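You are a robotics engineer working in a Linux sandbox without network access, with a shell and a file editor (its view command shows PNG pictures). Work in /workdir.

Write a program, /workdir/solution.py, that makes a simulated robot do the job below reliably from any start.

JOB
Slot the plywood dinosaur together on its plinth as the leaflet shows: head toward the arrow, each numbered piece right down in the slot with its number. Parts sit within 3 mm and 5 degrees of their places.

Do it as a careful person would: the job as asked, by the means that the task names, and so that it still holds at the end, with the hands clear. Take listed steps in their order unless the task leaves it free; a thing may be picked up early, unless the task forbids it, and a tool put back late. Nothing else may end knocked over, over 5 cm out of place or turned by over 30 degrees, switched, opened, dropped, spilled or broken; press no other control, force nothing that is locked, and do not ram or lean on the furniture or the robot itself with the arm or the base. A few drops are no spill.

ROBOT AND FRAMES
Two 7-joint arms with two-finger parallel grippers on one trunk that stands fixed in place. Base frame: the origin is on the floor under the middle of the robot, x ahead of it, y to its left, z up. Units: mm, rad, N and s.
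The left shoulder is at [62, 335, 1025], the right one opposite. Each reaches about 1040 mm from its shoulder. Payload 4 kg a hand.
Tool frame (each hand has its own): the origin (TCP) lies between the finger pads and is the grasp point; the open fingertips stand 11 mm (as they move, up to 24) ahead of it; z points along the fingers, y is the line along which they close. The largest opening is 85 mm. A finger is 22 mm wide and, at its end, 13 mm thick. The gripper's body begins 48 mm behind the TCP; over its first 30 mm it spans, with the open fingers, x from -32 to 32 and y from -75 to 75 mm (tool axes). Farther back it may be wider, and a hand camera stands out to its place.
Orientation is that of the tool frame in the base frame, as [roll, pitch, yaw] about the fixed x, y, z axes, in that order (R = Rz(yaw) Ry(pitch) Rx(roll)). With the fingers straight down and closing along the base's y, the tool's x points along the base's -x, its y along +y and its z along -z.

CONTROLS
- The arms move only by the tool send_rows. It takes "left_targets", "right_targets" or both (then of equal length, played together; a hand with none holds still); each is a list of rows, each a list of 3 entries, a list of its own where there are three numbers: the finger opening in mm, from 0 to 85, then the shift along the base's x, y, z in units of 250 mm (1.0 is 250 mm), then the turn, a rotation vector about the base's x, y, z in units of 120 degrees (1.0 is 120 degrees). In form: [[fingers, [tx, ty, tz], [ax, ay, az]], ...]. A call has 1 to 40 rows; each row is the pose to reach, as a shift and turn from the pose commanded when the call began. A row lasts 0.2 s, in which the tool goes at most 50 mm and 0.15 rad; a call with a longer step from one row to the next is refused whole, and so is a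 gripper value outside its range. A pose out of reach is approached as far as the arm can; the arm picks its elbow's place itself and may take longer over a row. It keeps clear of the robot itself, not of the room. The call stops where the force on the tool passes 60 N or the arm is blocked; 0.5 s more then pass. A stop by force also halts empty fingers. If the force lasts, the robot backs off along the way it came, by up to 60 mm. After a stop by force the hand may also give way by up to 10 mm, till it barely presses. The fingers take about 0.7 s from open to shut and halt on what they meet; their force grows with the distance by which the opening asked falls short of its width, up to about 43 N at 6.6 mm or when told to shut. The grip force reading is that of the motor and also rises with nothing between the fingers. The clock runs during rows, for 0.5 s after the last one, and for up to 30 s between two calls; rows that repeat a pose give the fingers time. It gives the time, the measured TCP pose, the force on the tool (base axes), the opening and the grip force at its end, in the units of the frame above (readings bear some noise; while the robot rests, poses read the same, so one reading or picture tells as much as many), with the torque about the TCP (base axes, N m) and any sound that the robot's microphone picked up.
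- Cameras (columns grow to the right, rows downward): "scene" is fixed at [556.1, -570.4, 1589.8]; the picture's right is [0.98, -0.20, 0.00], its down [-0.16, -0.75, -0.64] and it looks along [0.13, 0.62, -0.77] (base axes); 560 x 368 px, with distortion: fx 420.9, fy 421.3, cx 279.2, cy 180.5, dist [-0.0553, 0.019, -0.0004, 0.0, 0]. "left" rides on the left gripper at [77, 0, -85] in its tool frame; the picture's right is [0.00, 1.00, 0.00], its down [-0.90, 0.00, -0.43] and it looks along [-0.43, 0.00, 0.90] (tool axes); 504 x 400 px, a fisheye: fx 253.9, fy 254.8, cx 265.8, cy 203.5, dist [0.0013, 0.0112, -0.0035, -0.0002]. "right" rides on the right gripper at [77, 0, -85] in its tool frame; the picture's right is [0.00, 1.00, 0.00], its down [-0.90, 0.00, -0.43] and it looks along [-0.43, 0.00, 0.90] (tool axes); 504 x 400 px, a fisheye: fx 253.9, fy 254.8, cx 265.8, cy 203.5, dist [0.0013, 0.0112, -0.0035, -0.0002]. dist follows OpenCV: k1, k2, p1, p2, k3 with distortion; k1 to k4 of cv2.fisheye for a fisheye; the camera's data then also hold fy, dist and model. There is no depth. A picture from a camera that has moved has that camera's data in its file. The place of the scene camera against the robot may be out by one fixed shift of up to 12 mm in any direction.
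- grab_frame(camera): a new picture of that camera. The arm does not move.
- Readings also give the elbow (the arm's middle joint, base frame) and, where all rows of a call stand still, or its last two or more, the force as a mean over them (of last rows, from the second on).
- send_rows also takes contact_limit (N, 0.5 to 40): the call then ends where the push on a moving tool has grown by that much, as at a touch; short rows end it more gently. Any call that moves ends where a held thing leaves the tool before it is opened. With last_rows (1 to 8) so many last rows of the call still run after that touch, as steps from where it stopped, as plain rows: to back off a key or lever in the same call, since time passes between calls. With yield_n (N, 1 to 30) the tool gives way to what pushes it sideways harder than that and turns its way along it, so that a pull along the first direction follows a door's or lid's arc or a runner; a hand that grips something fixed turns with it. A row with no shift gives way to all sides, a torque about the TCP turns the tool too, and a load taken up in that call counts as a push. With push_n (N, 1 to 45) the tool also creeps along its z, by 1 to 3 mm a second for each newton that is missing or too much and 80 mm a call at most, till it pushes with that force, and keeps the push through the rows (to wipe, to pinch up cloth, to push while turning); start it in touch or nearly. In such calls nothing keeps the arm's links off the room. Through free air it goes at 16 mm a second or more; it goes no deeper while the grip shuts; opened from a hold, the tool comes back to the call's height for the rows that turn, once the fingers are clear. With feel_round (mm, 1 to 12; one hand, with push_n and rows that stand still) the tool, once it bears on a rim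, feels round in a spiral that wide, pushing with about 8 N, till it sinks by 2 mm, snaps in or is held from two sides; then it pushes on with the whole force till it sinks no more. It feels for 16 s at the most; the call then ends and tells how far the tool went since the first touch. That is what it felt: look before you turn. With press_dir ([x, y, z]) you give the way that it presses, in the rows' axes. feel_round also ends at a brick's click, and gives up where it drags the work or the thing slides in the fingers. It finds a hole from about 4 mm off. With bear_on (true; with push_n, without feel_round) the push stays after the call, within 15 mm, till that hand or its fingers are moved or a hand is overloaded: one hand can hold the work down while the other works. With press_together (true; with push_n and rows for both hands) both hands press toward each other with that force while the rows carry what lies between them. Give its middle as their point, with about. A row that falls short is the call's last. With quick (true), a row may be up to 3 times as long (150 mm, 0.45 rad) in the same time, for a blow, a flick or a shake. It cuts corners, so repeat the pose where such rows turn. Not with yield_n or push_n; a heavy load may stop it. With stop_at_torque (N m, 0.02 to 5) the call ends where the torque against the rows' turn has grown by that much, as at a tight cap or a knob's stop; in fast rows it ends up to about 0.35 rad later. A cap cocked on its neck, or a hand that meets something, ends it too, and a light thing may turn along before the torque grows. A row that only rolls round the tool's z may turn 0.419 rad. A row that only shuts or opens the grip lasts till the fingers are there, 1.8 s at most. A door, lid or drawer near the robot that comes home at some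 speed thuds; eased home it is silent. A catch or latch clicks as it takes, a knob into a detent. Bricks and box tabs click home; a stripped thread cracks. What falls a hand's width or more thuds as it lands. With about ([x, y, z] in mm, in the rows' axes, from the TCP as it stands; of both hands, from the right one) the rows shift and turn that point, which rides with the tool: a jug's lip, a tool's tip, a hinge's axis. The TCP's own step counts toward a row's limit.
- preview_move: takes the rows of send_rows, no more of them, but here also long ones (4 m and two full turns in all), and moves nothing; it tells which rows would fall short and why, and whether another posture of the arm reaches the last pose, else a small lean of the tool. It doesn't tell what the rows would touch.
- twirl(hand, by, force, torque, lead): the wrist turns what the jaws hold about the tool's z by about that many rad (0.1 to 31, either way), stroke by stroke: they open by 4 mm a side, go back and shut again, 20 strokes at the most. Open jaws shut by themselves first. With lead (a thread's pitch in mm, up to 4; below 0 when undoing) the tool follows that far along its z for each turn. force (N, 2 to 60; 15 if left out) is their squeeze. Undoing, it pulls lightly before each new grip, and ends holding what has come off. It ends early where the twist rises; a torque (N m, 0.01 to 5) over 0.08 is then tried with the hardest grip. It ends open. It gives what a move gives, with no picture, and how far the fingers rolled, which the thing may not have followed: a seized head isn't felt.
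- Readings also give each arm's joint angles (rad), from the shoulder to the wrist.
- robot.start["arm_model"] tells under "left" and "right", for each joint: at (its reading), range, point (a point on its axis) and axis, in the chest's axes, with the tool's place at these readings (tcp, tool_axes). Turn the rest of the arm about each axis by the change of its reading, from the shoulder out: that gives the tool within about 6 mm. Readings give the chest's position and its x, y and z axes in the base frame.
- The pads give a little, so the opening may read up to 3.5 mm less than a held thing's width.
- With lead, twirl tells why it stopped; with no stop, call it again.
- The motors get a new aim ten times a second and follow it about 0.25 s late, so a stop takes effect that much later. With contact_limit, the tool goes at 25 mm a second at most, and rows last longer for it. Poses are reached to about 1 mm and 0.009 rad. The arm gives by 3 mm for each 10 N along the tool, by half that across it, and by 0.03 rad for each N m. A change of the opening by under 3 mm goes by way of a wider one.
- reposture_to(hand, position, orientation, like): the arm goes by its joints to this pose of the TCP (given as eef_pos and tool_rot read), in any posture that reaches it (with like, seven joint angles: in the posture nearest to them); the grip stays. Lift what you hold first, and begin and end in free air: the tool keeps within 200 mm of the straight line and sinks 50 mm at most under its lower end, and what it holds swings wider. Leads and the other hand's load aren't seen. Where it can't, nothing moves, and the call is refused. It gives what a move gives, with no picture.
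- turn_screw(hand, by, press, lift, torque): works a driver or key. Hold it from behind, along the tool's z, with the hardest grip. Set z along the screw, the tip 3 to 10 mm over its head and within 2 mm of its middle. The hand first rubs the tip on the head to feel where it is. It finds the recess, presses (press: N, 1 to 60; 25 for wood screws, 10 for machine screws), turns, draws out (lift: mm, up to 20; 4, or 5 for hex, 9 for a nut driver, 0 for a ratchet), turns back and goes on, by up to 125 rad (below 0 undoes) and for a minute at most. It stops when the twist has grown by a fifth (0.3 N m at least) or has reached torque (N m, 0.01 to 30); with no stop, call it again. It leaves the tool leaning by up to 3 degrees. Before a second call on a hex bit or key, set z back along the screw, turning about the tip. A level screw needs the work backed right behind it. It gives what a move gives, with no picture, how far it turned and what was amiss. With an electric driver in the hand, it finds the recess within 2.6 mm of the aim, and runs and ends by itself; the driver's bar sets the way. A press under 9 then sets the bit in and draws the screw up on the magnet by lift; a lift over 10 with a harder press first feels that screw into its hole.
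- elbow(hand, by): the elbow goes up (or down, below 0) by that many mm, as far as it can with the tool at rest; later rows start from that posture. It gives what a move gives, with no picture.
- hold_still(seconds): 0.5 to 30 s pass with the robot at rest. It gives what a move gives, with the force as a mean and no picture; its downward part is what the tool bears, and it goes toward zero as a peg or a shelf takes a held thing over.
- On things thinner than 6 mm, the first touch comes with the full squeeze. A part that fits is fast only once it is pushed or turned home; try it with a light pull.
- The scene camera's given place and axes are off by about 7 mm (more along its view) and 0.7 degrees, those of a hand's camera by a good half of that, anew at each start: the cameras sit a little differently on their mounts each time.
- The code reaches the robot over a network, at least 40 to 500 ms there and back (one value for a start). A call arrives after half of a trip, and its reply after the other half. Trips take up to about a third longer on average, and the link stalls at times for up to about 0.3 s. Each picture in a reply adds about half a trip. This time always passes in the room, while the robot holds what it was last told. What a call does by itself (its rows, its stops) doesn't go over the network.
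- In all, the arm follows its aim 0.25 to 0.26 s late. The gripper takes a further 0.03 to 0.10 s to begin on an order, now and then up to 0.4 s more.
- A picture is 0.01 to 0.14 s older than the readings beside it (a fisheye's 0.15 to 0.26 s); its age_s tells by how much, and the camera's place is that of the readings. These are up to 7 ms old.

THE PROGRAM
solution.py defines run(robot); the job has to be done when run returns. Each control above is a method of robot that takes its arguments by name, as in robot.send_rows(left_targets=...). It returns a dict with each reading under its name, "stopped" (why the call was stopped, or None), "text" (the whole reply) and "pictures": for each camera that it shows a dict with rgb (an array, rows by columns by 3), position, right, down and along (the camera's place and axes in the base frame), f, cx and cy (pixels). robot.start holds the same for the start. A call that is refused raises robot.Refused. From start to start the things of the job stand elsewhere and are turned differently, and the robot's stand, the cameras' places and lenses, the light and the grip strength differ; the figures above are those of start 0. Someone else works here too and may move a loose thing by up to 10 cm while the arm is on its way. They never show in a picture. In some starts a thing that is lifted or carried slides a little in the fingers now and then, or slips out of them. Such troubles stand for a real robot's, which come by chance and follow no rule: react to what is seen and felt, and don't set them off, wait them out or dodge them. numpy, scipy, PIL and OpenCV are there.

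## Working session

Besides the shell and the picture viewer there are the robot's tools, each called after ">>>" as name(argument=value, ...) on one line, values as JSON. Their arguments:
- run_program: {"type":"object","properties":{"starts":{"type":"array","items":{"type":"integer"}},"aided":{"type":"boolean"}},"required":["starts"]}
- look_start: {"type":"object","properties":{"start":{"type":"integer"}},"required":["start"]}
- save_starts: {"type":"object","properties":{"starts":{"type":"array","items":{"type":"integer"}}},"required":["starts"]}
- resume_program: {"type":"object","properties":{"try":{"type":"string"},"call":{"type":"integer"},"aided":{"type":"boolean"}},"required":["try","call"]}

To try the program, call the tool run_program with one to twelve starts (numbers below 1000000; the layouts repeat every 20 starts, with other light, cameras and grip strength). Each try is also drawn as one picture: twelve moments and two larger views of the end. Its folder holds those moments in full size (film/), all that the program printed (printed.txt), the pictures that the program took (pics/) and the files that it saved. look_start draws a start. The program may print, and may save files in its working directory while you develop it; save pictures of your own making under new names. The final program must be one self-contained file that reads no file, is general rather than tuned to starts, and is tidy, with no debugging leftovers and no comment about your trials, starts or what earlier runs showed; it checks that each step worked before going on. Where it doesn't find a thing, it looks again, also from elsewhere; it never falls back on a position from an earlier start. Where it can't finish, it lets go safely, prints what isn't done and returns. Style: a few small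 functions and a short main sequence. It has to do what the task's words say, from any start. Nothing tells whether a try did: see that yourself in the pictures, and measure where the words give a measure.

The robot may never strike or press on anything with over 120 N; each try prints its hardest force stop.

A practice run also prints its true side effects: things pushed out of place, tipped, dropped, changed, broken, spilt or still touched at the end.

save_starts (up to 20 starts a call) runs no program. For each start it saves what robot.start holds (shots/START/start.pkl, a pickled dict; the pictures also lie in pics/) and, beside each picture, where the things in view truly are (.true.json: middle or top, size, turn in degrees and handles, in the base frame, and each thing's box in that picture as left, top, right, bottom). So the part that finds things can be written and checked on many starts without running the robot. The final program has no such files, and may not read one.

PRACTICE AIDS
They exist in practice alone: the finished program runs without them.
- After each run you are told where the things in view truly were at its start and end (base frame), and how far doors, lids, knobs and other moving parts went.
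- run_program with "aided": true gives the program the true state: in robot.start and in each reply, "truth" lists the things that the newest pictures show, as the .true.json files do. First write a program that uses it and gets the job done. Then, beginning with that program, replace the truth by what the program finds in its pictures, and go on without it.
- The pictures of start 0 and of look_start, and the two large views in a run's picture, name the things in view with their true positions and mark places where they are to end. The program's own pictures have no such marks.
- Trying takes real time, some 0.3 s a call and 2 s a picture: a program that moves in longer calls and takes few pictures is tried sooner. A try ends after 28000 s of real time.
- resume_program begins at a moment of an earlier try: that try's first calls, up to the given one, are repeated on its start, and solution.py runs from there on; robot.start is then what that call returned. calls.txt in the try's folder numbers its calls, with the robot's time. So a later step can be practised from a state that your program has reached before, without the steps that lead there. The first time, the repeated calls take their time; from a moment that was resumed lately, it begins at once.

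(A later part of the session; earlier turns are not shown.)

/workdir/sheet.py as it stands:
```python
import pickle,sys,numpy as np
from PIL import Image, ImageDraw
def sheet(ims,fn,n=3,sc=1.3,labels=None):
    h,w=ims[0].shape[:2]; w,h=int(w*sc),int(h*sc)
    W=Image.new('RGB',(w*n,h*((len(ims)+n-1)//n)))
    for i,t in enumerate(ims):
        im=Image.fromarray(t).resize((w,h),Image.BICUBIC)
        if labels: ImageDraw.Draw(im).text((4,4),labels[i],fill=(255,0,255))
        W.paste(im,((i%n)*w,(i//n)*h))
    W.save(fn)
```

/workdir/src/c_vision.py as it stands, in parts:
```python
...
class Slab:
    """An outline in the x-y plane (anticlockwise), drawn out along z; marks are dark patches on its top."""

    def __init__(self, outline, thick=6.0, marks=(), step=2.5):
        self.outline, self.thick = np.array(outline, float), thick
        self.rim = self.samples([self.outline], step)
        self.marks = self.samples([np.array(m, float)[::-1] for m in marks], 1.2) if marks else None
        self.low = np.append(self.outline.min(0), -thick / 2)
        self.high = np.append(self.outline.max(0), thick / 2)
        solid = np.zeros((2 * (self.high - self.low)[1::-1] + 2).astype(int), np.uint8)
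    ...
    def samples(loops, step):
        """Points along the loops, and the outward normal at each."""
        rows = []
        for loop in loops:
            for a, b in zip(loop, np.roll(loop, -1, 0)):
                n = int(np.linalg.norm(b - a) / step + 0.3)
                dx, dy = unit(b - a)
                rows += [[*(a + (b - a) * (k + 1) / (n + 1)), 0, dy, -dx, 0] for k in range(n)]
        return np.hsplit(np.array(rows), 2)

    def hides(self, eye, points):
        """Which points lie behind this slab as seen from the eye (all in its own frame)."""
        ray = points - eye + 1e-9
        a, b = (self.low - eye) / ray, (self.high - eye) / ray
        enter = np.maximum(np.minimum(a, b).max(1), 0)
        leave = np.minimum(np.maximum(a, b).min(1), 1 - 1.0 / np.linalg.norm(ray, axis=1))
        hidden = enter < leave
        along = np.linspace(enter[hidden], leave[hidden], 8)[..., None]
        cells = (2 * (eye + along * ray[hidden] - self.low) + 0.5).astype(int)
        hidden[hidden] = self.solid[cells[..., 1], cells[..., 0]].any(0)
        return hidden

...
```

View /workdir/v/a.png

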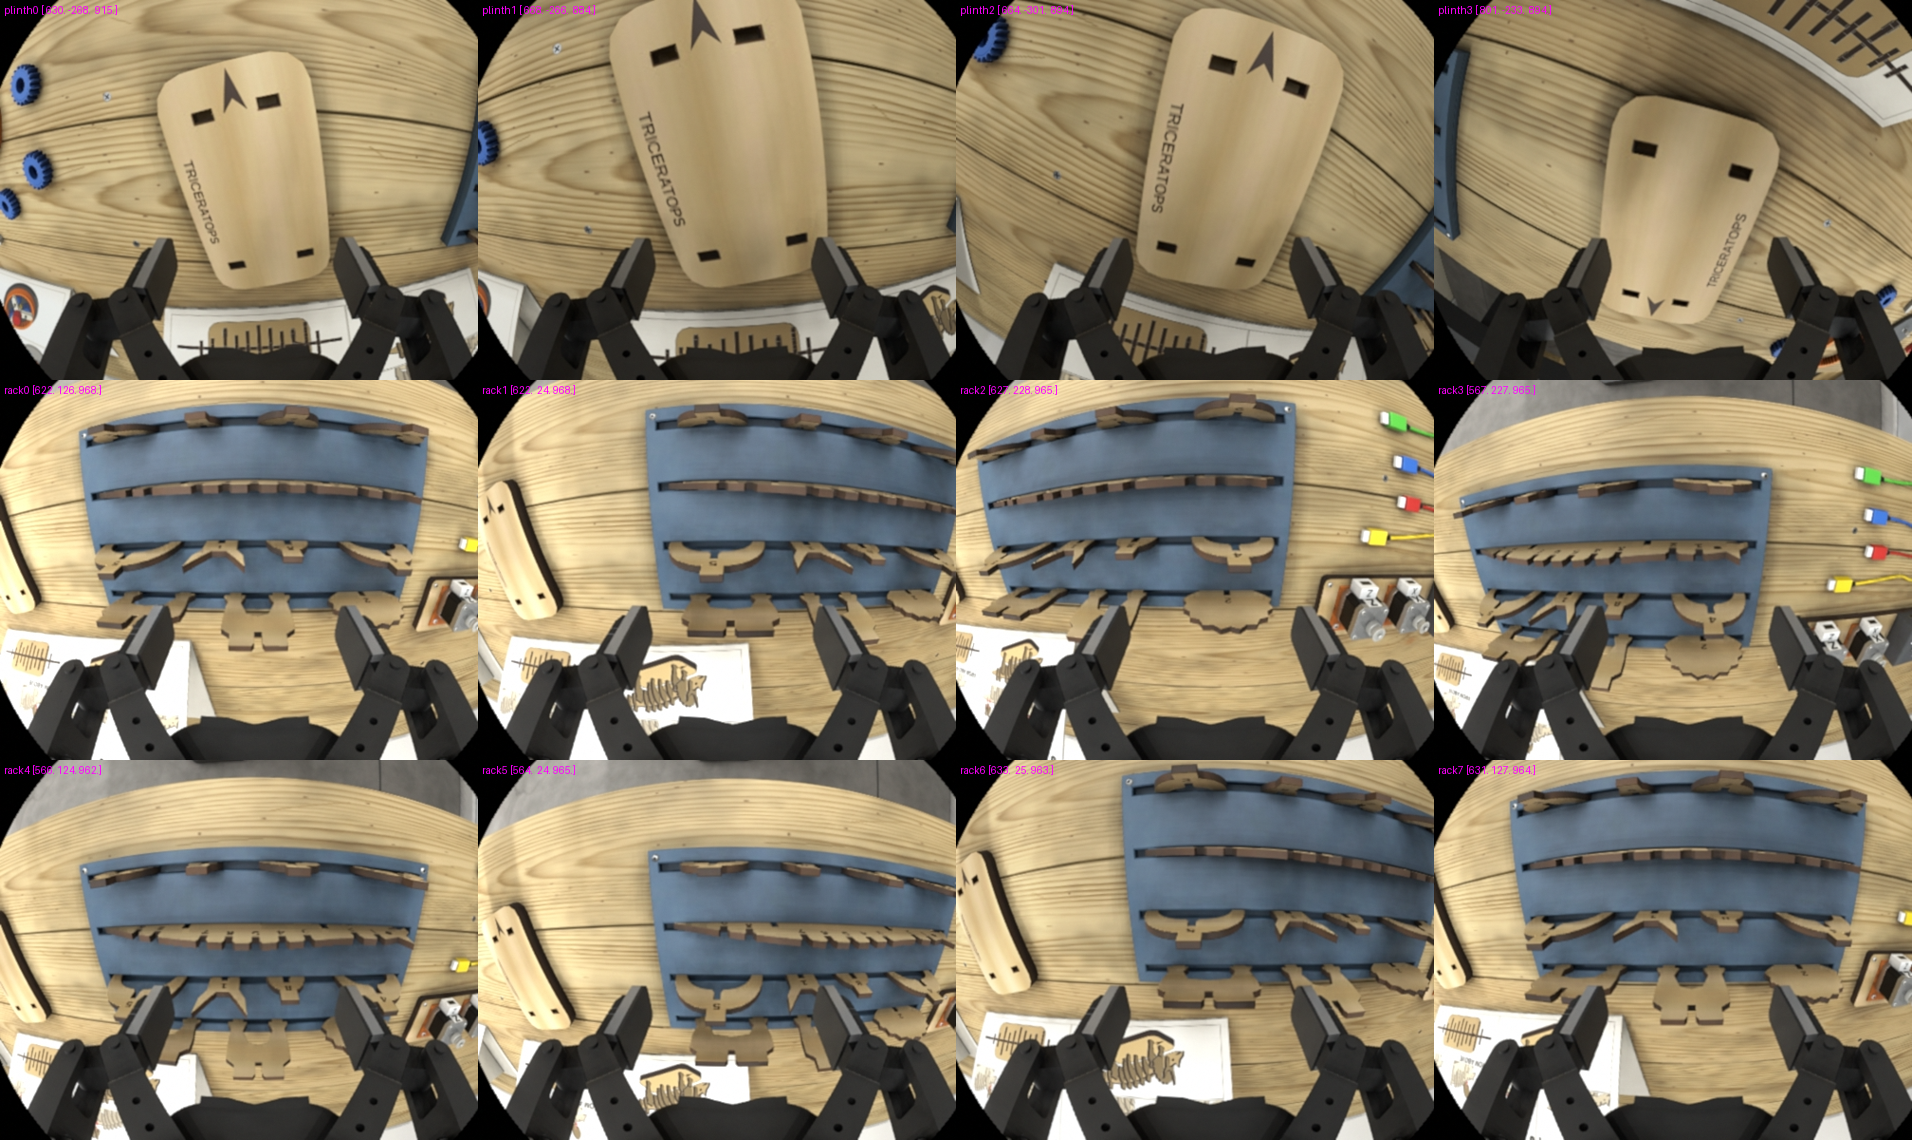

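```bash
cd /workdir; python - <<'E'
import json,glob,pickle,numpy as np
for s in range(20):
    T={}
    for f in glob.glob(f'shots/{s}/pics/*.true.json'):
        j=json.load(open(f))
        for t in (j if isinstance(j,list) else j['things']):
            T[t['name']]=t
    p=T.get('model plinth'); sp=T.get('dinosaur spine')
    print(s, p and (p['centre'],p.get('yaw'),p.get('turn')), sp and sp['centre'], [ (k,v['centre']) for k,v in T.items() if 'leaf' in k])
print(T['model plinth']); print(T.keys())
E
```

```text
0 ([697.0, -93.0, 749.0], 154.0, None) [643.0, 175.0, 772.0] []
1 ([671.0, -275.0, 749.0], -45.0, None) [643.0, 75.0, 772.0] []
2 ([706.0, -144.0, 749.0], 62.0, None) [643.0, 225.0, 772.0] []
3 ([653.0, -310.0, 749.0], -23.0, None) [643.0, 125.0, 772.0] []
4 ([733.0, -311.0, 749.0], -168.0, None) [643.0, 75.0, 772.0] []
5 ([750.0, -267.0, 749.0], 44.0, None) [643.0, 125.0, 772.0] []
6 ([645.0, -292.0, 749.0], -27.0, None) [643.0, 125.0, 772.0] []
7 ([649.0, -161.0, 749.0], -90.0, None) [643.0, 175.0, 772.0] []
8 ([689.0, -60.0, 749.0], 65.0, None) [643.0, 225.0, 772.0] []
9 ([618.0, -131.0, 749.0], 105.0, None) [643.0, 225.0, 772.0] []
10 ([680.0, -228.0, 749.0], -33.0, None) [643.0, 125.0, 772.0] []
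11 ([674.0, -292.0, 749.0], -145.0, None) [643.0, 125.0, 772.0] []
12 ([656.0, -92.0, 749.0], 50.0, None) [643.0, 225.0, 772.0] []
13 ([627.0, -223.0, 749.0], 73.0, None) [643.0, 125.0, 772.0] []
14 ([667.0, -218.0, 749.0], 125.0, None) [643.0, 175.0, 772.0] []
15 ([716.0, -261.0, 749.0], 158.0, None) [643.0, 125.0, 772.0] []
16 ([666.0, -222.0, 749.0], -171.0, None) [643.0, 125.0, 772.0] []
17 ([704.0, -268.0, 749.0], 12.0, None) [643.0, 125.0, 772.0] []
18 ([712.0, -217.0, 749.0], -4.0, None) [643.0, 125.0, 772.0] []
19 ([702.0, -245.0, 749.0], -101.0, None) [643.0, 75.0, 772.0] []
{'name': 'model plinth', 'centre': [702.0, -245.0, 749.0], 'size': [190.0, 104.0, 18.0], 'yaw': -101.0, 'tilt': 0, 'foot_top_z': [740.0, 758.0], 'box': [67, 230, 137, 283]}
dict_keys(['model plinth', 'fore leg piece', 'hind leg piece', 'dinosaur spine', 'horn piece', 'neck frill', 'shoulder rib', 'chest rib', 'belly rib', 'flank rib', 'loin rib', 'large tail bone', 'small tail bone', 'planet gear', 'green plug'])
```

```bash
cd /workdir; python - <<'E'
import pickle,json
S=pickle.load(open('shots/17/start.pkl','rb'))
print(S.keys())
for h in('left','right'):
    m=S['arm_model'][h]
    for k,v in m.items():
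        if isinstance(v,list) and isinstance(v[0],dict):
            for j in v: print(j)
        else: print(k,v)
print(S['text'][:1500])
print({k:v for k,v in S['pictures']['left'].items() if k!='rgb'})
E
cat runs/005_start17/calls.txt | tail -15; cat runs/005_start17/printed.txt | tail
```

```text
dict_keys(['stopped', 'text', 'time_s', 'left_eef_pos', 'left_tool_rot', 'left_ft_force', 'left_wrist_torque', 'left_grip_width', 'left_finger_force', 'left_joint angles', 'left_elbow', 'right_eef_pos', 'right_tool_rot', 'right_ft_force', 'right_wrist_torque', 'right_grip_width', 'right_finger_force', 'right_joint angles', 'right_elbow', 'chest position', 'chest axes', 'pictures', 'arm_model'])
at [-0.09058, 0.32341, -0.37786, 1.49749, 0.12078, 1.34373, 2.84524]
range [[-3.05433, 3.05433], [-2.19911, 2.19911], [-3.05433, 3.05433], [0.03491, 2.53073], [-3.05433, 3.05433], [-2.04204, 2.04204], [-3.05433, 3.05433]]
point [[60.0, 330.0, -128.4], [59.5, 335.4, 0.0], [125.5, 347.8, 199.5], [190.5, 347.7, 399.7], [383.0, 282.2, 353.5], [481.6, 251.9, 329.6], [481.6, 251.7, 162.2]]
axis [[0.0, 0.0, -1.0], [-0.0905, 0.9959, 0.0], [0.3166, 0.0288, 0.9481], [0.2643, 0.9573, -0.1173], [0.9318, -0.2848, -0.2252], [0.2923, 0.9563, 0.0], [0.0, 0.0, -1.0]]
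slides [False, False, False, False, False, False, False]
tcp [481.6, 251.7, 20.1]
tool_axes [[-1.0, 0.0004, 0.0], [0.0004, 1.0, 0.0], [0.0, 0.0, -1.0]]
at [-0.46565, 0.54123, -1.1027, 1.48702, 0.48538, 1.40883, 2.48413]
range [[-3.05433, 3.05433], [-2.19911, 2.19911], [-3.05433, 3.05433], [0.03491, 2.53073], [-3.05433, 3.05433], [-2.04204, 2.04204], [-3.05433, 3.05433]]
point [[60.0, -330.0, -128.4], [57.6, -334.8, 0.0], [151.6, -389.2, 180.3], [245.3, -433.1, 363.6], [405.3, -302.8, 333.2], [488.0, -238.8, 316.2], [488.2, -238.7, 148.8]]
axis [[0.0, 0.0, 1.0], [0.4491, 0.8935, 0.0], [-0.4603, 0.2313, -0.8571], [-0.4809, 0.7466, 0.4597], [-0.7821, -0.6023, 0.1599], [-0.6102, 0.7922, -0.0009], [-0.0016, -0.0001, 1.0]]
slides [False, False, False, False, False, False, False]
tcp [488.4, -238.7, 6.7]
tool_axes [[-1.0, 0.0012, -0.0016], [0.0012, 1.0, 0.0001], [0.0016, 0.0001, -1.0]]
time_s: 0.0
left_eef_pos: [481.7, 251.4, 1044.7]
left_tool_rot: [-3.141, 0.0, -3.141]
left_ft_force: [1.0, 0.1, 0.1]
left_wrist_torque: [-0.02, 0.02, 0.0]
left_grip_width: 85.3
left_finger_force: 0.1
left_joint angles: [-0.091, 0.323, -0.379, 1.497, 0.12, 1.344, 2.845]
left_elbow: [193.6, 348.3, 1421.0]
right_eef_pos: [488.2, -239.0, 1031.6]
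right_tool_rot: [-3.142, 0.002, 3.14]
right_ft_force: [0.1, 0.4, 0.0]
right_wrist_torque: [0.0, 0.02, -0.03]
right_grip_width: 85.0
right_finger_force: 0.1
right_joint angles: [-0.466, 0.541, -1.103, 1.487, 0.485, 1.408, 2.484]
right_elbow: [243.8, -431.4, 1386.8]
chest position: [0.1, 0.0, 1024.9]
chest axes: [[1.0, -0.0004, 0.0], [0.0004, 1.0, 0.0], [0.0, 0.0, 1.0]]
{'position': array([ 405.1,  251.7, 1130.2]), 'right': array([ 6.e-04,  1.e+00, -4.e-04]), 'down': array([ 9.027e-01, -4.000e-04,  4.303e-01]), 'along': array([ 4.303e-01, -6.000e-04, -9.027e-01]), 'f': 253.9, 'cx': 265.8, 'cy': 203.5, 'fy': 254.8, 'dist': array([ 0.0013,  0.0112, -0.0035, -0.0002]), 'model': 'fisheye', 'age_s': 0.223}
46 57.4 s send_rows
47 57.6 s grab_frame
48 59.8 s send_rows
49 60.0 s grab_frame
50 61.8 s send_rows
51 62.0 s grab_frame
52 65.0 s send_rows
53 65.2 s grab_frame
54 68.0 s send_rows
55 70.3 s send_rows
56 71.2 s send_rows
57 73.4 s send_rows
58 77.1 s send_rows
59 78.2 s send_rows
60 78.4 s grab_frame
right_wrist_torque: [-0.23, -0.09, 0.15]
right_grip_width: 86.5
right_finger_force: 3.2
right_joint angles: [-0.084, 0.972, -0.471, 1.363, 0.503, 0.909, 0.565]
right_elbow: [405.0, -369.5, 1267.3]
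right joints allow a turn about the tool's z of: [4.538, -2.793]
chest position: [-0.1, 0.0, 1024.9]
chest axes: [[1.0, 0.0, 0.0002], [0.0, 1.0, 0.0], [-0.0002, 0.0, 1.0]]
   STOP stopped in row 3 (right hand): the held thing left the tool; the commanded pose is now the measured one
{'name': 'model plinth', 'centre': [647.0, -251.0, 749.0], 'size': [190.0, 104.0, 18.0], 'yaw': -4.0, 'tilt': 0, 'foot_top_z': [740.0, 758.0]}
```

```bash
cd /workdir; mkdir -p old; cp -r src old/src0; 
cat > src/a_head.py <<'E'
"""Slots the plywood dinosaur together on its plinth.

Lengths are in mm and poses are 4 x 4 matrices. A piece's own frame has its origin in the middle of its
lower edge, x across and y up; the model's lies on the plinth's top, with x toward the tail and z up.
"""
from functools import reduce

import cv2
import numpy as np
from numpy import pi, radians
from numpy.linalg import inv, norm
from scipy.spatial.transform import Rotation


# ---------------------------------------------------------------- poses

def pose(xyz=(0, 0, 0), turn=(0, 0, 0)):
    m = np.eye(4)
    m[:3, :3], m[:3, 3] = cv2.Rodrigues(np.array(turn, float))[0], xyz
    return m


def shift(x=0, y=0, z=0):
    return pose((x, y, z))


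def spin(x=0, y=0, z=0):
    return pose(turn=(x, y, z))


def apply(m, points):
    return np.asarray(points) @ m[:3, :3].T + m[:3, 3]


def place_of(m):
    return m[:3, 3]


def turn_of(m):
    return Rotation.from_matrix(m[:3, :3]).as_rotvec()


def heading_of(m):
    return np.arctan2(m[1, 0], m[0, 0])


def unit(v):
    return v / (norm(v, axis=-1, keepdims=True) + 1e-9)


class Play:
    """An unknown shift and turn, of about so many mm along and rad about each axis; fit() finds it."""

    def __init__(self, mm, rad):
        self.spread = np.r_[np.broadcast_to(mm, 3), np.broadcast_to(rad, 3)]
        self.x = np.zeros(6)


def resolve(chain):
    """The pose at the end of a chain of poses and Plays."""
    links = [pose(*np.split(link.x * link.spread, 2)) if isinstance(link, Play) else link for link in chain]
    return reduce(np.matmul, links, np.eye(4))


E
cat > src/b_vision.py <<'E'
# ---------------------------------------------------------------- seeing

class Slab:
    """An outline in the x-y plane (anticlockwise), drawn out along z; marks are dark patches on its top."""

    def __init__(self, outline, thick=6.0, marks=()):
        self.outline, self.thick = np.array(outline, float), thick
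        self.rim = self.samples([self.outline], 2.0)
        self.marks = self.samples([np.array(mark, float)[::-1] for mark in marks], 1.0)
        self.low = np.append(self.outline.min(0), -thick / 2)
        self.high = np.append(self.outline.max(0), thick / 2)
        solid = np.zeros((2 * (self.high - self.low)[1::-1] + 2).astype(int), np.uint8)
        cv2.fillPoly(solid, [np.int32(16 * (self.outline - self.low[:2]))], 1, shift=3)
        self.solid = cv2.erode(solid, np.ones((3, 3)), borderValue=0) > 0

    @staticmethod
    def samples(loops, step):
        """Points along the loops, and the outward normal at each."""
        rows = []
        for loop in loops:
            for a, b in zip(loop, np.roll(loop, -1, 0)):
                n = int(norm(b - a) / step + 0.3)
                dx, dy = unit(b - a)
                rows += [[*(a + (b - a) * (k + 1) / (n + 1)), 0, dy, -dx, 0] for k in range(n)]
        return np.hsplit(np.reshape(rows, (-1, 6)), 2)

    def hides(self, eye, points):
        """Which points lie behind this slab as seen from the eye (all in its own frame)."""
        ray = points - eye + 1e-9
        a, b = (self.low - eye) / ray, (self.high - eye) / ray
        enter = np.maximum(np.minimum(a, b).max(1), 0)
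        leave = np.minimum(np.maximum(a, b).min(1), 1 - 1 / norm(ray, axis=1))
        hidden = enter < leave
        along = np.linspace(enter[hidden], leave[hidden], 10)[..., None]
        cells = (2 * (eye + along * ray[hidden] - self.low) + 0.5).astype(int)
        hidden[hidden] = self.solid[cells[..., 1], cells[..., 0]].any(0)
        return hidden

    def edges(self, eye, thinnest):
        """The edges that face the eye: points, ways across them toward the darker side, and channels.

        The cut walls are burnt dark (channel 0); a face with no wall in sight ends where the wood's colour does (1).
        """
        near = np.array([0, 0, np.sign(eye[2])])
        points, normals = self.rim
        far = norm(eye - points, axis=1)
        wall = self.thick * ((eye - points) * normals).sum(1) > thinnest * far ** 2
        face = ~wall & (abs(eye[2]) > self.thick / 2 + 0.15 * far)
        sets = [(points[wall], normals[wall], side, -side, 0) for side in (near, -near)]
        sets += [(points[face], normals[face], near, normals[face], 1), (*self.marks, near, self.marks[1], 0)]
        rows = np.vstack([np.c_[p + side * self.thick / 2, np.cross([0, 0, 1], n), way + 0 * p, np.full(len(p), channel)]
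                          for p, n, side, way, channel in sets])
        points, tangents, ways, channels = np.hsplit(rows, [3, 6, 9])
        across = unit(np.cross(tangents, points - eye))
        return points, across * np.sign((across * ways).sum(1))[:, None], channels[:, 0].astype(int)


class Picture:
    """One picture of a hand camera; eye is the chain to the camera's pose, hands the slabs that stand in the way."""

    def __init__(self, data, lens, hands):
        self.data, self.hands = data, hands
        given = Rotation.from_matrix(np.c_[data["right"], data["down"], data["along"]])
        self.eye = [pose(data["position"], given.as_rotvec()), lens]
        r, g, b = np.moveaxis(np.float32(data["rgb"]), 2, 0)
        level = cv2.GaussianBlur((r + g + b) / 3, (0, 0), 12) + 15
        self.channels = np.dstack([(g + b) / 2, r - b]) / level[..., None]
        lit = cv2.dilate(np.uint8(r + g + b > 12), np.ones((3, 3)))
        self.inside = np.float32(cv2.erode(lit, np.ones((13, 13)), borderValue=0))

    def project(self, points):
        x, y, z = np.moveaxis(apply(inv(resolve(self.eye)), points), -1, 0)
        r = np.hypot(x, y) + 1e-9
        angle, data = np.arctan2(r, z), self.data
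        scale = angle * np.polyval([*data["dist"][::-1], 1], angle ** 2) / r
        return np.stack([data["f"] * x * scale + data["cx"], data["fy"] * y * scale + data["cy"]], -1)

    def read(self, image, points):
        """The image's values where a grid of points shows."""
        return cv2.remap(image, np.float32(self.project(points)), None, cv2.INTER_LINEAR)

    def shows(self, points, slabs=()):
        """Which points lie in the picture, and not behind a hand or one of these (slab, pose)."""
        eye = place_of(resolve(self.eye))
        seen = self.read(self.inside, points[None])[0] > 0.5
        for slab, at in [*slabs, *self.hands]:
            seen &= ~slab.hides(apply(inv(at), eye), apply(inv(at), points))
        return seen

    def match(self, slab, at, others, reach):
        """Looks for the slab's edges within reach (pixels) of where they should be.

        Gives their points, how they move in the picture (pixels per mm), by how much they miss, and weights.
        """
        points, across, channels = slab.edges(apply(inv(at), place_of(resolve(self.eye))), 1.5 / self.data["f"])
        points, across = apply(at, points), across @ at[:3, :3].T
        seen = self.shows(points, [(slab, at)])
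        seen &= self.shows(points + 0.8 * across, others) & self.shows(points - 0.8 * across, others)
        points, across, channels, rows = points[seen], across[seen], channels[seen], np.arange(seen.sum())
        if not seen.any():
            return points, across, np.zeros(0), np.zeros(0)
        scale = norm(self.project(points + across) - self.project(points), axis=1)[:, None]
        steps = np.arange(-reach - 1.5, reach + 1.6, 0.5)
        profile = self.read(self.channels, points[:, None] + steps[:, None] * (across / scale)[:, None])[rows, :, channels]
        fall, steps = profile[:, :-4] - profile[:, 4:], steps[3:-3]
        peak = (fall[:, 1:-1] >= fall[:, :-2]) & (fall[:, 1:-1] > fall[:, 2:])
        best = np.argmax(peak * np.minimum(fall[:, 1:-1], 0.3) / (1 + (steps / reach) ** 2), 1)
        a, b, c = (fall[rows, best + k] for k in range(3))
        miss = steps[best] + np.clip(0.25 * (a - c) / np.minimum(a - 2 * b + c, -1e-6), -0.25, 0.25)
        return points, across * scale, miss, peak[rows, best] * np.clip((b - 0.05) / 0.12, 0, 1)


def leverage(chain, plays, points, pulls):
    """How many pixels the edge points move for each number of each Play."""
    slopes = np.zeros((len(points), len(plays), 6))
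    for k, link in enumerate(chain):
        if isinstance(link, Play):
            at = resolve(chain[:k + 1])
            turning = np.cross(points - place_of(at), pulls)
            slopes[:, plays.index(link)] = np.c_[pulls @ at[:3, :3], turning @ at[:3, :3]] * link.spread
    return slopes.reshape(len(points), 6 * len(plays))


def fit(pictures, things, reaches=(5, 3, 2, 1.5), others=()):
    """Sets the Plays in the chains of the things (slab, chain) and cameras so that the edges fit the pictures.

    Gives for each thing the share of its edges that were found in place.
    """
    chains = [chain for _, chain in things] + [picture.eye for picture in pictures]
    plays = list({id(link): link for chain in chains for link in chain if isinstance(link, Play)}.values())
    for reach in reaches:
        slabs, rows = [(slab, resolve(chain)) for slab, chain in things], []
        for picture in pictures:
            for k, (_, chain) in enumerate(things):
                points, pulls, miss, weight = picture.match(*slabs[k], [*slabs[:k], *slabs[k + 1:], *others], reach)
                slopes = leverage(chain, plays, points, pulls) - leverage(picture.eye, plays, points, pulls)
                rows.append((slopes, miss, weight, np.full(len(miss), k)))
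        slopes, miss, weight, owner = map(np.concatenate, zip(*rows))
        x, step = np.concatenate([play.x for play in plays]), np.zeros(6 * len(plays))
        for width in (reach, 0.5 * reach, 0.3 * reach, 0.3 * reach):
            trusted = slopes.T * weight / (1 + ((miss - slopes @ step) / width) ** 2)
            step = np.linalg.solve(trusted @ slopes + np.eye(len(x)), trusted @ miss - x)
        for play, value in zip(plays, (x + step).reshape(-1, 6)):
            play.x = value
    found = weight * (abs(miss - slopes @ step) < 0.8)
    return np.bincount(owner, found, len(things)) / (np.bincount(owner, minlength=len(things)) + 10)


def grid(plane, span, cell):
    x, y = np.meshgrid(*(np.arange(-n, n + 1) * cell for n in np.int32(np.ceil(np.divide(span, cell)))))
    return apply(plane, np.dstack([x, y, 0 * x]))


def slopes_on(pictures, points):
    """Toward which side the wood's colour grows at a grid of points, by what the pictures agree on."""
    total, count = 0, 0
    for picture in pictures:
        flat = cv2.GaussianBlur(picture.read(picture.channels @ np.float32([0.3, 1]), points), (0, 0), 1)
        slope, inside = np.dstack(np.gradient(flat)[::-1]), picture.read(picture.inside, points)[..., None]
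        total, count = total + inside * slope / (norm(slope, axis=2, keepdims=True) + 0.02), count + inside
    return total / np.maximum(count, 1)


def search(pictures, slabs, plane, span, turns=(0,), cell=1.0):
    """For each slab, a list of (score, pose): where in the plane, at each turn, its face fits the pictures best."""
    radius = int(max(norm(slab.outline, axis=1).max() for slab in slabs) / cell + 2)
    field = slopes_on(pictures, grid(plane @ shift(z=slabs[0].thick / 2), np.add(span, radius * cell), cell))
    middle = (np.array(field.shape[1::-1]) - 1) / 2 - radius

    def best(slab, turn):
        points, normals = (apply(spin(z=turn), np.vstack(both))[:, :2] for both in zip(slab.rim, slab.marks))
        template = np.zeros((2 * radius + 1, 2 * radius + 1, 2), np.float32)
        np.add.at(template, tuple(np.int32(np.rint(points / cell) + radius).T[::-1]), -normals / len(points))
        _, score, _, where = cv2.minMaxLoc(cv2.matchTemplate(field, template, cv2.TM_CCORR))
        return score, plane @ shift(*(where - middle) * cell) @ spin(z=turn)

    return [[best(slab, turn) for turn in turns] for slab in slabs]


E
cat > src/c_kit.py <<'E'
# ---------------------------------------------------------------- the kit, as cut

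def notch(x, floor, left, right):
    """A slot's outline, walked from its left lip to its right one; the lips stand at these heights."""
    lean = 4 * np.sign(floor - left)
    return [(x - 4.7, left), (x - 3.2, left + lean), (x - 3.2, floor),
            (x + 3.2, floor), (x + 3.2, right + lean), (x + 4.7, right)]


def mirrored(half):
    return [*half, *[(-x, y) for x, y in half[::-1] if x]]


def oval(wide, high, end):
    """A slightly squared ellipse, from (wide, 0) up to where x is end."""
    angles = np.linspace(0, np.arccos((end / wide) ** 1.1), 9)
    return list(zip(wide * np.cos(angles) ** (1 / 1.1), high * np.sin(angles) ** (1 / 1.1)))


def rib(wide, floor):
    arch = oval(wide - 11, floor - 15, 4.7)[::-1] if floor > 20 else [(4.7, 0)]
    return mirrored(notch(0, floor, 0, arch[0][1])[3:5] + arch + oval(wide, floor + 14.4, 8) + [(8, floor + 28)])


def legs(foot, wide):
    toe = [(-12, 44), (-6, 26), (-10, 15.5), (-10, 12), (-6, 12), (-6, 1.5), (-4.5, 0),
           (4.5, 0), (6, 1.5), (6, 12), (11, 12), (11, 16), (7, 24)]
    hip = [(wide, 48), (wide, 66), (wide - 8, 73), (wide - 8, 87)]
    return mirrored([(0, 48)] + [(foot + x, y) for x, y in toe] + hip + notch(0, 70, 87, 87)[:2:-1])


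def frill():
    return mirrored(notch(0, 16, 0, 0)[3:] + [(20, 0), (37.7, 16.1), (43, 22.9), (38.9, 30.4), (41.3, 38.4), (34.8, 43.8),
                                              (34, 52.3), (26, 55), (22.4, 62.6), (13.8, 62.3), (8, 67.7), (0, 65)])


def horns():
    return mirrored(notch(0, 14, 0, 0)[3:] + [(15, 0), (15, 30), (21, 44), (23, 66), (14, 48), (6, 34), (0, 34)])


def spine():
    def slots(*numbers):
        return [point for number in numbers for point in notch(*SLOTS[number])[::-1]]

    head = [(-131, 35), (-140.3, 50.3), (-143.3, 30.9), (-153.3, 20.8), (-155.5, 9.3), (-146.3, 14.7), (-129.5, 13.2),
            (-146.9, 7), (-129, 3), (-103, 3), (-91, 7), (-79, 0)]
    under = notch(-63, 18, 0, 0) + notch(63, 18, 0, 0) + [(78, 0), (89, 3), (155, 3), (157, 7)]
    return head + under + slots(9, 8) + [(63, 43)] + slots(7, 6, 5, 4, 3) + [(-63, 42)] + slots(2, 1)


def plinth():
    corners = [(73, 30), (-73, 30), (-73, -30), (73, -30)]
    outline = [(x + 22 * np.cos(a), y + 22 * np.sin(a))
               for k, (x, y) in enumerate(corners) for a in radians(90 * k + np.arange(0, 91, 30))]
    mortises = [np.add([(-4.3, -7.3), (4.3, -7.3), (4.3, 7.3), (-4.3, 7.3)], middle)
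                for middle in [(-63, -22), (-63, 22), (63, -30), (63, 30)]]
    return Slab(outline, 18, mortises + [[(-90, 0), (-61, -8), (-70, 0), (-61, 8)]])


class Piece:
    """A piece: its seat in the model, the fingertips' place on it, and from what height it drops into its slot."""

    def __init__(self, name, outline, seat, tips, drop):
        self.name, self.slab, self.seat, self.tips, self.drop = name, Slab(outline), seat, tips, drop


def crosswise(x, z):
    return shift(x, 0, z) @ spin(z=pi / 2) @ spin(x=pi / 2)


def numbered(number, name, outline, floor, tips):
    x, spine_floor, *lips = SLOTS[number]
    return Piece(f"{name} ({number})", outline, crosswise(x, 40 + spine_floor - floor), tips, max(lips) - spine_floor + 15)


SLOTS = {1: (-109, 29, 40.5, 41.4), 2: (-87, 26, 39.5, 39.5), 3: (-42, 34, 45.8, 47.5), 4: (-21, 37, 49.3, 49.8),
         5: (0, 39, 51.5, 51.8), 6: (21, 38, 50.6, 50.3), 7: (42, 35, 48.5, 46.9), 8: (87, 23, 37.4, 34.6),
         9: (109, 16, 30.5, 27)}
RIBS = [(3, "shoulder rib", 30, 32.3), (4, "chest rib", 38, 42.3), (5, "belly rib", 45, 49), (6, "flank rib", 34, 37.2),
        (7, "loin rib", 26, 27.3), (8, "large tail bone", 20, 18.15), (9, "small tail bone", 15, 14)]
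PLINTH = plinth()
LEGS = [Piece("fore legs", legs(22, 31), crosswise(-63, -12), (0, 60), 12),
        Piece("hind legs", legs(30, 40), crosswise(63, -12), (0, 60), 12)]
SPINE = Piece("spine", spine(), shift(z=40) @ spin(x=pi / 2), (0, 25), 35)
KIT = [*LEGS, SPINE,
       *[numbered(number, name, rib(wide, floor), floor, (0, floor + 15.5)) for number, name, wide, floor in RIBS],
       numbered(2, "frill", frill(), 16, (0, 40)), numbered(1, "horns", horns(), 14, (-7, 36))]


E
cat > lib.py <<'E'
import glob
exec(''.join(open(f).read() for f in sorted(glob.glob('/workdir/src/*.py'))))
import pickle
from PIL import Image
from sheet import sheet
def overlay(pic,slabs,sc=3,crop=None,others=()):
    im=cv2.resize(pic.data['rgb'],None,fx=sc,fy=sc,interpolation=cv2.INTER_CUBIC); allp=[]
    for k,(s,at) in enumerate(slabs):
        p,pull,miss,w=pic.match(s,at,[*slabs[:k],*slabs[k+1:],*others],1.5)
        if not len(p): continue
        uv=(pic.project(p)+.5)*sc-.5; allp.append(uv)
        for q,m,ww in zip(uv,miss,w):
            cv2.circle(im,tuple(np.int32(q*4)),4,(0,255,0) if abs(m)<.8 and ww>.3 else (255,0,0),-1,cv2.LINE_AA,2)
    return im
E
python - <<'E'
from lib import *
import time
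L=pickle.load(open('runs/004_start17/log.pkl','rb'))
lens=pose((-0.08,3.35,1.23),(-.002,-.006,.003))
pics=[Picture(o['pictures']['left'],lens,[]) for t,o,q in L if t in('rack3','rack4','rack5')]
t=time.time()
res={p.name:[] for p in KIT}
for gx in (587,643,699,755):
  for dx in (-4,-2,0,2,4):
    plane=shift(gx+dx,125,746)@spin(z=-pi/2)@spin(x=pi/2)
    for p,r in zip(KIT,search(pics,[p.slab for p in KIT],plane,(165,4))): res[p.name]+=r
print(time.time()-t)
for n,r in res.items():
    r.sort(key=lambda a:-a[0]); o=[a for a in r if norm(place_of(a[1])-place_of(r[0][1]))>20]
    print(n,round(r[0][0],2),place_of(r[0][1]),round(o[0][0],2),place_of(o[0][1]))
for s in range(20):
    S=pickle.load(open(f'shots/{s}/start.pkl','rb')); pic=Picture(S['pictures']['right'],np.eye(4),[])
    t=time.time()
    r=sorted(search([pic],[PLINTH],shift(690,-200,749),(170,250),radians(np.arange(0,360,3)),1.5)[0],key=lambda a:-a[0])
    print(s,[(round(a,2),place_of(b)[:2].round().tolist(),int(np.degrees(heading_of(b)))) for a,b in r[:3]],round(time.time()-t,1))
E
```

```text
Traceback (most recent call last):
  File "<stdin>", line 5, in <module>
TypeError: Picture.__init__() takes from 2 to 3 positional arguments but 4 were given
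```

```bash
cd /workdir; rm src/b_kit.py src/c_vision.py; cat > t1.py <<'E'
from lib import *
import time
L=pickle.load(open('runs/004_start17/log.pkl','rb'))
lens=pose((-0.08,3.35,1.23),(-.002,-.006,.003))
pics=[Picture(o['pictures']['left'],lens,[]) for t,o,q in L if t in('rack3','rack4','rack5')]
t=time.time()
res={p.name:[] for p in KIT}
for gx in (587,643,699,755):
  for dx in (-4,-2,0,2,4):
    plane=shift(gx+dx,125,746)@spin(z=-pi/2)@spin(x=pi/2)
    for p,r in zip(KIT,search(pics,[p.slab for p in KIT],plane,(165,4))): res[p.name]+=r
print(time.time()-t)
for n,r in res.items():
    r.sort(key=lambda a:-a[0]); o=[a for a in r if norm(place_of(a[1])-place_of(r[0][1]))>20]
    print(n,round(r[0][0],2),place_of(r[0][1]),round(o[0][0],2),place_of(o[0][1]))
for s in range(20):
    S=pickle.load(open(f'shots/{s}/start.pkl','rb')); pic=Picture(S['pictures']['right'],np.eye(4),[])
    t=time.time()
    r=sorted(search([pic],[PLINTH],shift(690,-200,749),(170,250),radians(np.arange(0,360,3)),1.5)[0],key=lambda a:-a[0])
    print(s,[(round(a,2),place_of(b)[:2].round().tolist(),int(np.degrees(heading_of(b)))) for a,b in r[:3]],round(time.time()-t,1))
E
python t1.py
```

```text
18.312630891799927
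fore legs 0.23 [585. 245. 742.] 0.2 [699. 126. 749.]
hind legs 0.17 [587.  49. 742.] 0.17 [699. 114. 750.]
spine 0.62 [643. 126. 746.] 0.15 [699.  94. 750.]
shoulder rib (3) 0.48 [587. 249. 750.] 0.44 [703. 250. 750.]
chest rib (4) 0.62 [699. 247. 746.] 0.38 [587. 246. 742.]
belly rib (5) 0.63 [699.  10. 745.] 0.3 [643. 126. 749.]
flank rib (6) 0.63 [699. 247. 750.] 0.5 [587. 249. 744.]
loin rib (7) 0.44 [587. 155. 744.] 0.41 [697. 156. 742.]
large tail bone (8) 0.72 [699. 157. 747.] 0.35 [587. 156. 750.]
small tail bone (9) 0.68 [699. 157. 750.] 0.41 [585.  82. 749.]
frill (2) 0.41 [755. 243. 745.] 0.36 [643. 191. 748.]
horns (1) 0.66 [699.  95. 746.] 0.25 [643. 190. 749.]
0 [(0.66, [704.0, -95.0], 153), (0.58, [704.0, -96.0], 156), (0.47, [705.0, -94.0], 150)] 4.8
1 [(0.48, [672.0, -281.0], -45), (0.34, [674.0, -280.0], -41), (0.28, [669.0, -282.0], -48)] 5.0
2 [(0.64, [704.0, -143.0], 63), (0.6, [704.0, -144.0], 59), (0.42, [704.0, -144.0], -117)] 3.6
3 [(0.61, [651.0, -311.0], -23), (0.6, [651.0, -310.0], -21), (0.4, [651.0, -311.0], 156)] 3.6
4 [(0.56, [728.0, -310.0], -167), (0.41, [728.0, -308.0], -171), (0.39, [728.0, -312.0], -165)] 3.6
5 [(0.57, [747.0, -266.0], 45), (0.48, [748.0, -268.0], 42), (0.35, [747.0, -268.0], -135)] 3.5
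6 [(0.74, [645.0, -293.0], -27), (0.54, [645.0, -294.0], -30), (0.53, [646.0, -292.0], -23)] 3.5
7 [(0.64, [646.0, -158.0], -90), (0.5, [646.0, -158.0], -93), (0.47, [650.0, -158.0], -87)] 4.1
8 [(0.29, [688.0, -60.0], 66), (0.23, [777.0, -434.0], -36), (0.23, [688.0, -59.0], 63)] 4.5
9 [(0.7, [620.0, -134.0], 105), (0.49, [621.0, -134.0], 102), (0.48, [620.0, -136.0], 108)] 5.0
10 [(0.71, [680.0, -228.0], -32), (0.56, [681.0, -227.0], -30), (0.54, [680.0, -230.0], -36)] 5.1
11 [(0.57, [672.0, -294.0], -144), (0.56, [672.0, -293.0], -147), (0.37, [672.0, -293.0], 36)] 5.2
12 [(0.69, [662.0, -98.0], 48), (0.64, [660.0, -96.0], 51), (0.46, [662.0, -96.0], -131)] 5.1
13 [(0.68, [628.0, -224.0], 72), (0.66, [627.0, -224.0], 75), (0.44, [627.0, -224.0], -108)] 4.9
14 [(0.58, [670.0, -218.0], 126), (0.47, [672.0, -218.0], 123), (0.43, [669.0, -220.0], 129)] 4.9
15 [(0.39, [706.0, -264.0], 159), (0.32, [705.0, -264.0], 156), (0.24, [678.0, 4.0], -93)] 5.3
16 [(0.69, [669.0, -222.0], -171), (0.52, [669.0, -224.0], -167), (0.52, [669.0, -222.0], -174)] 4.7
17 [(0.66, [708.0, -268.0], 12), (0.55, [706.0, -266.0], 14), (0.49, [708.0, -269.0], 9)] 4.9
18 [(0.67, [710.0, -215.0], -3), (0.56, [710.0, -216.0], -5), (0.44, [710.0, -212.0], 0)] 4.3
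19 [(0.65, [693.0, -250.0], -102), (0.54, [696.0, -250.0], -99), (0.42, [694.0, -250.0], 78)] 4.9
```

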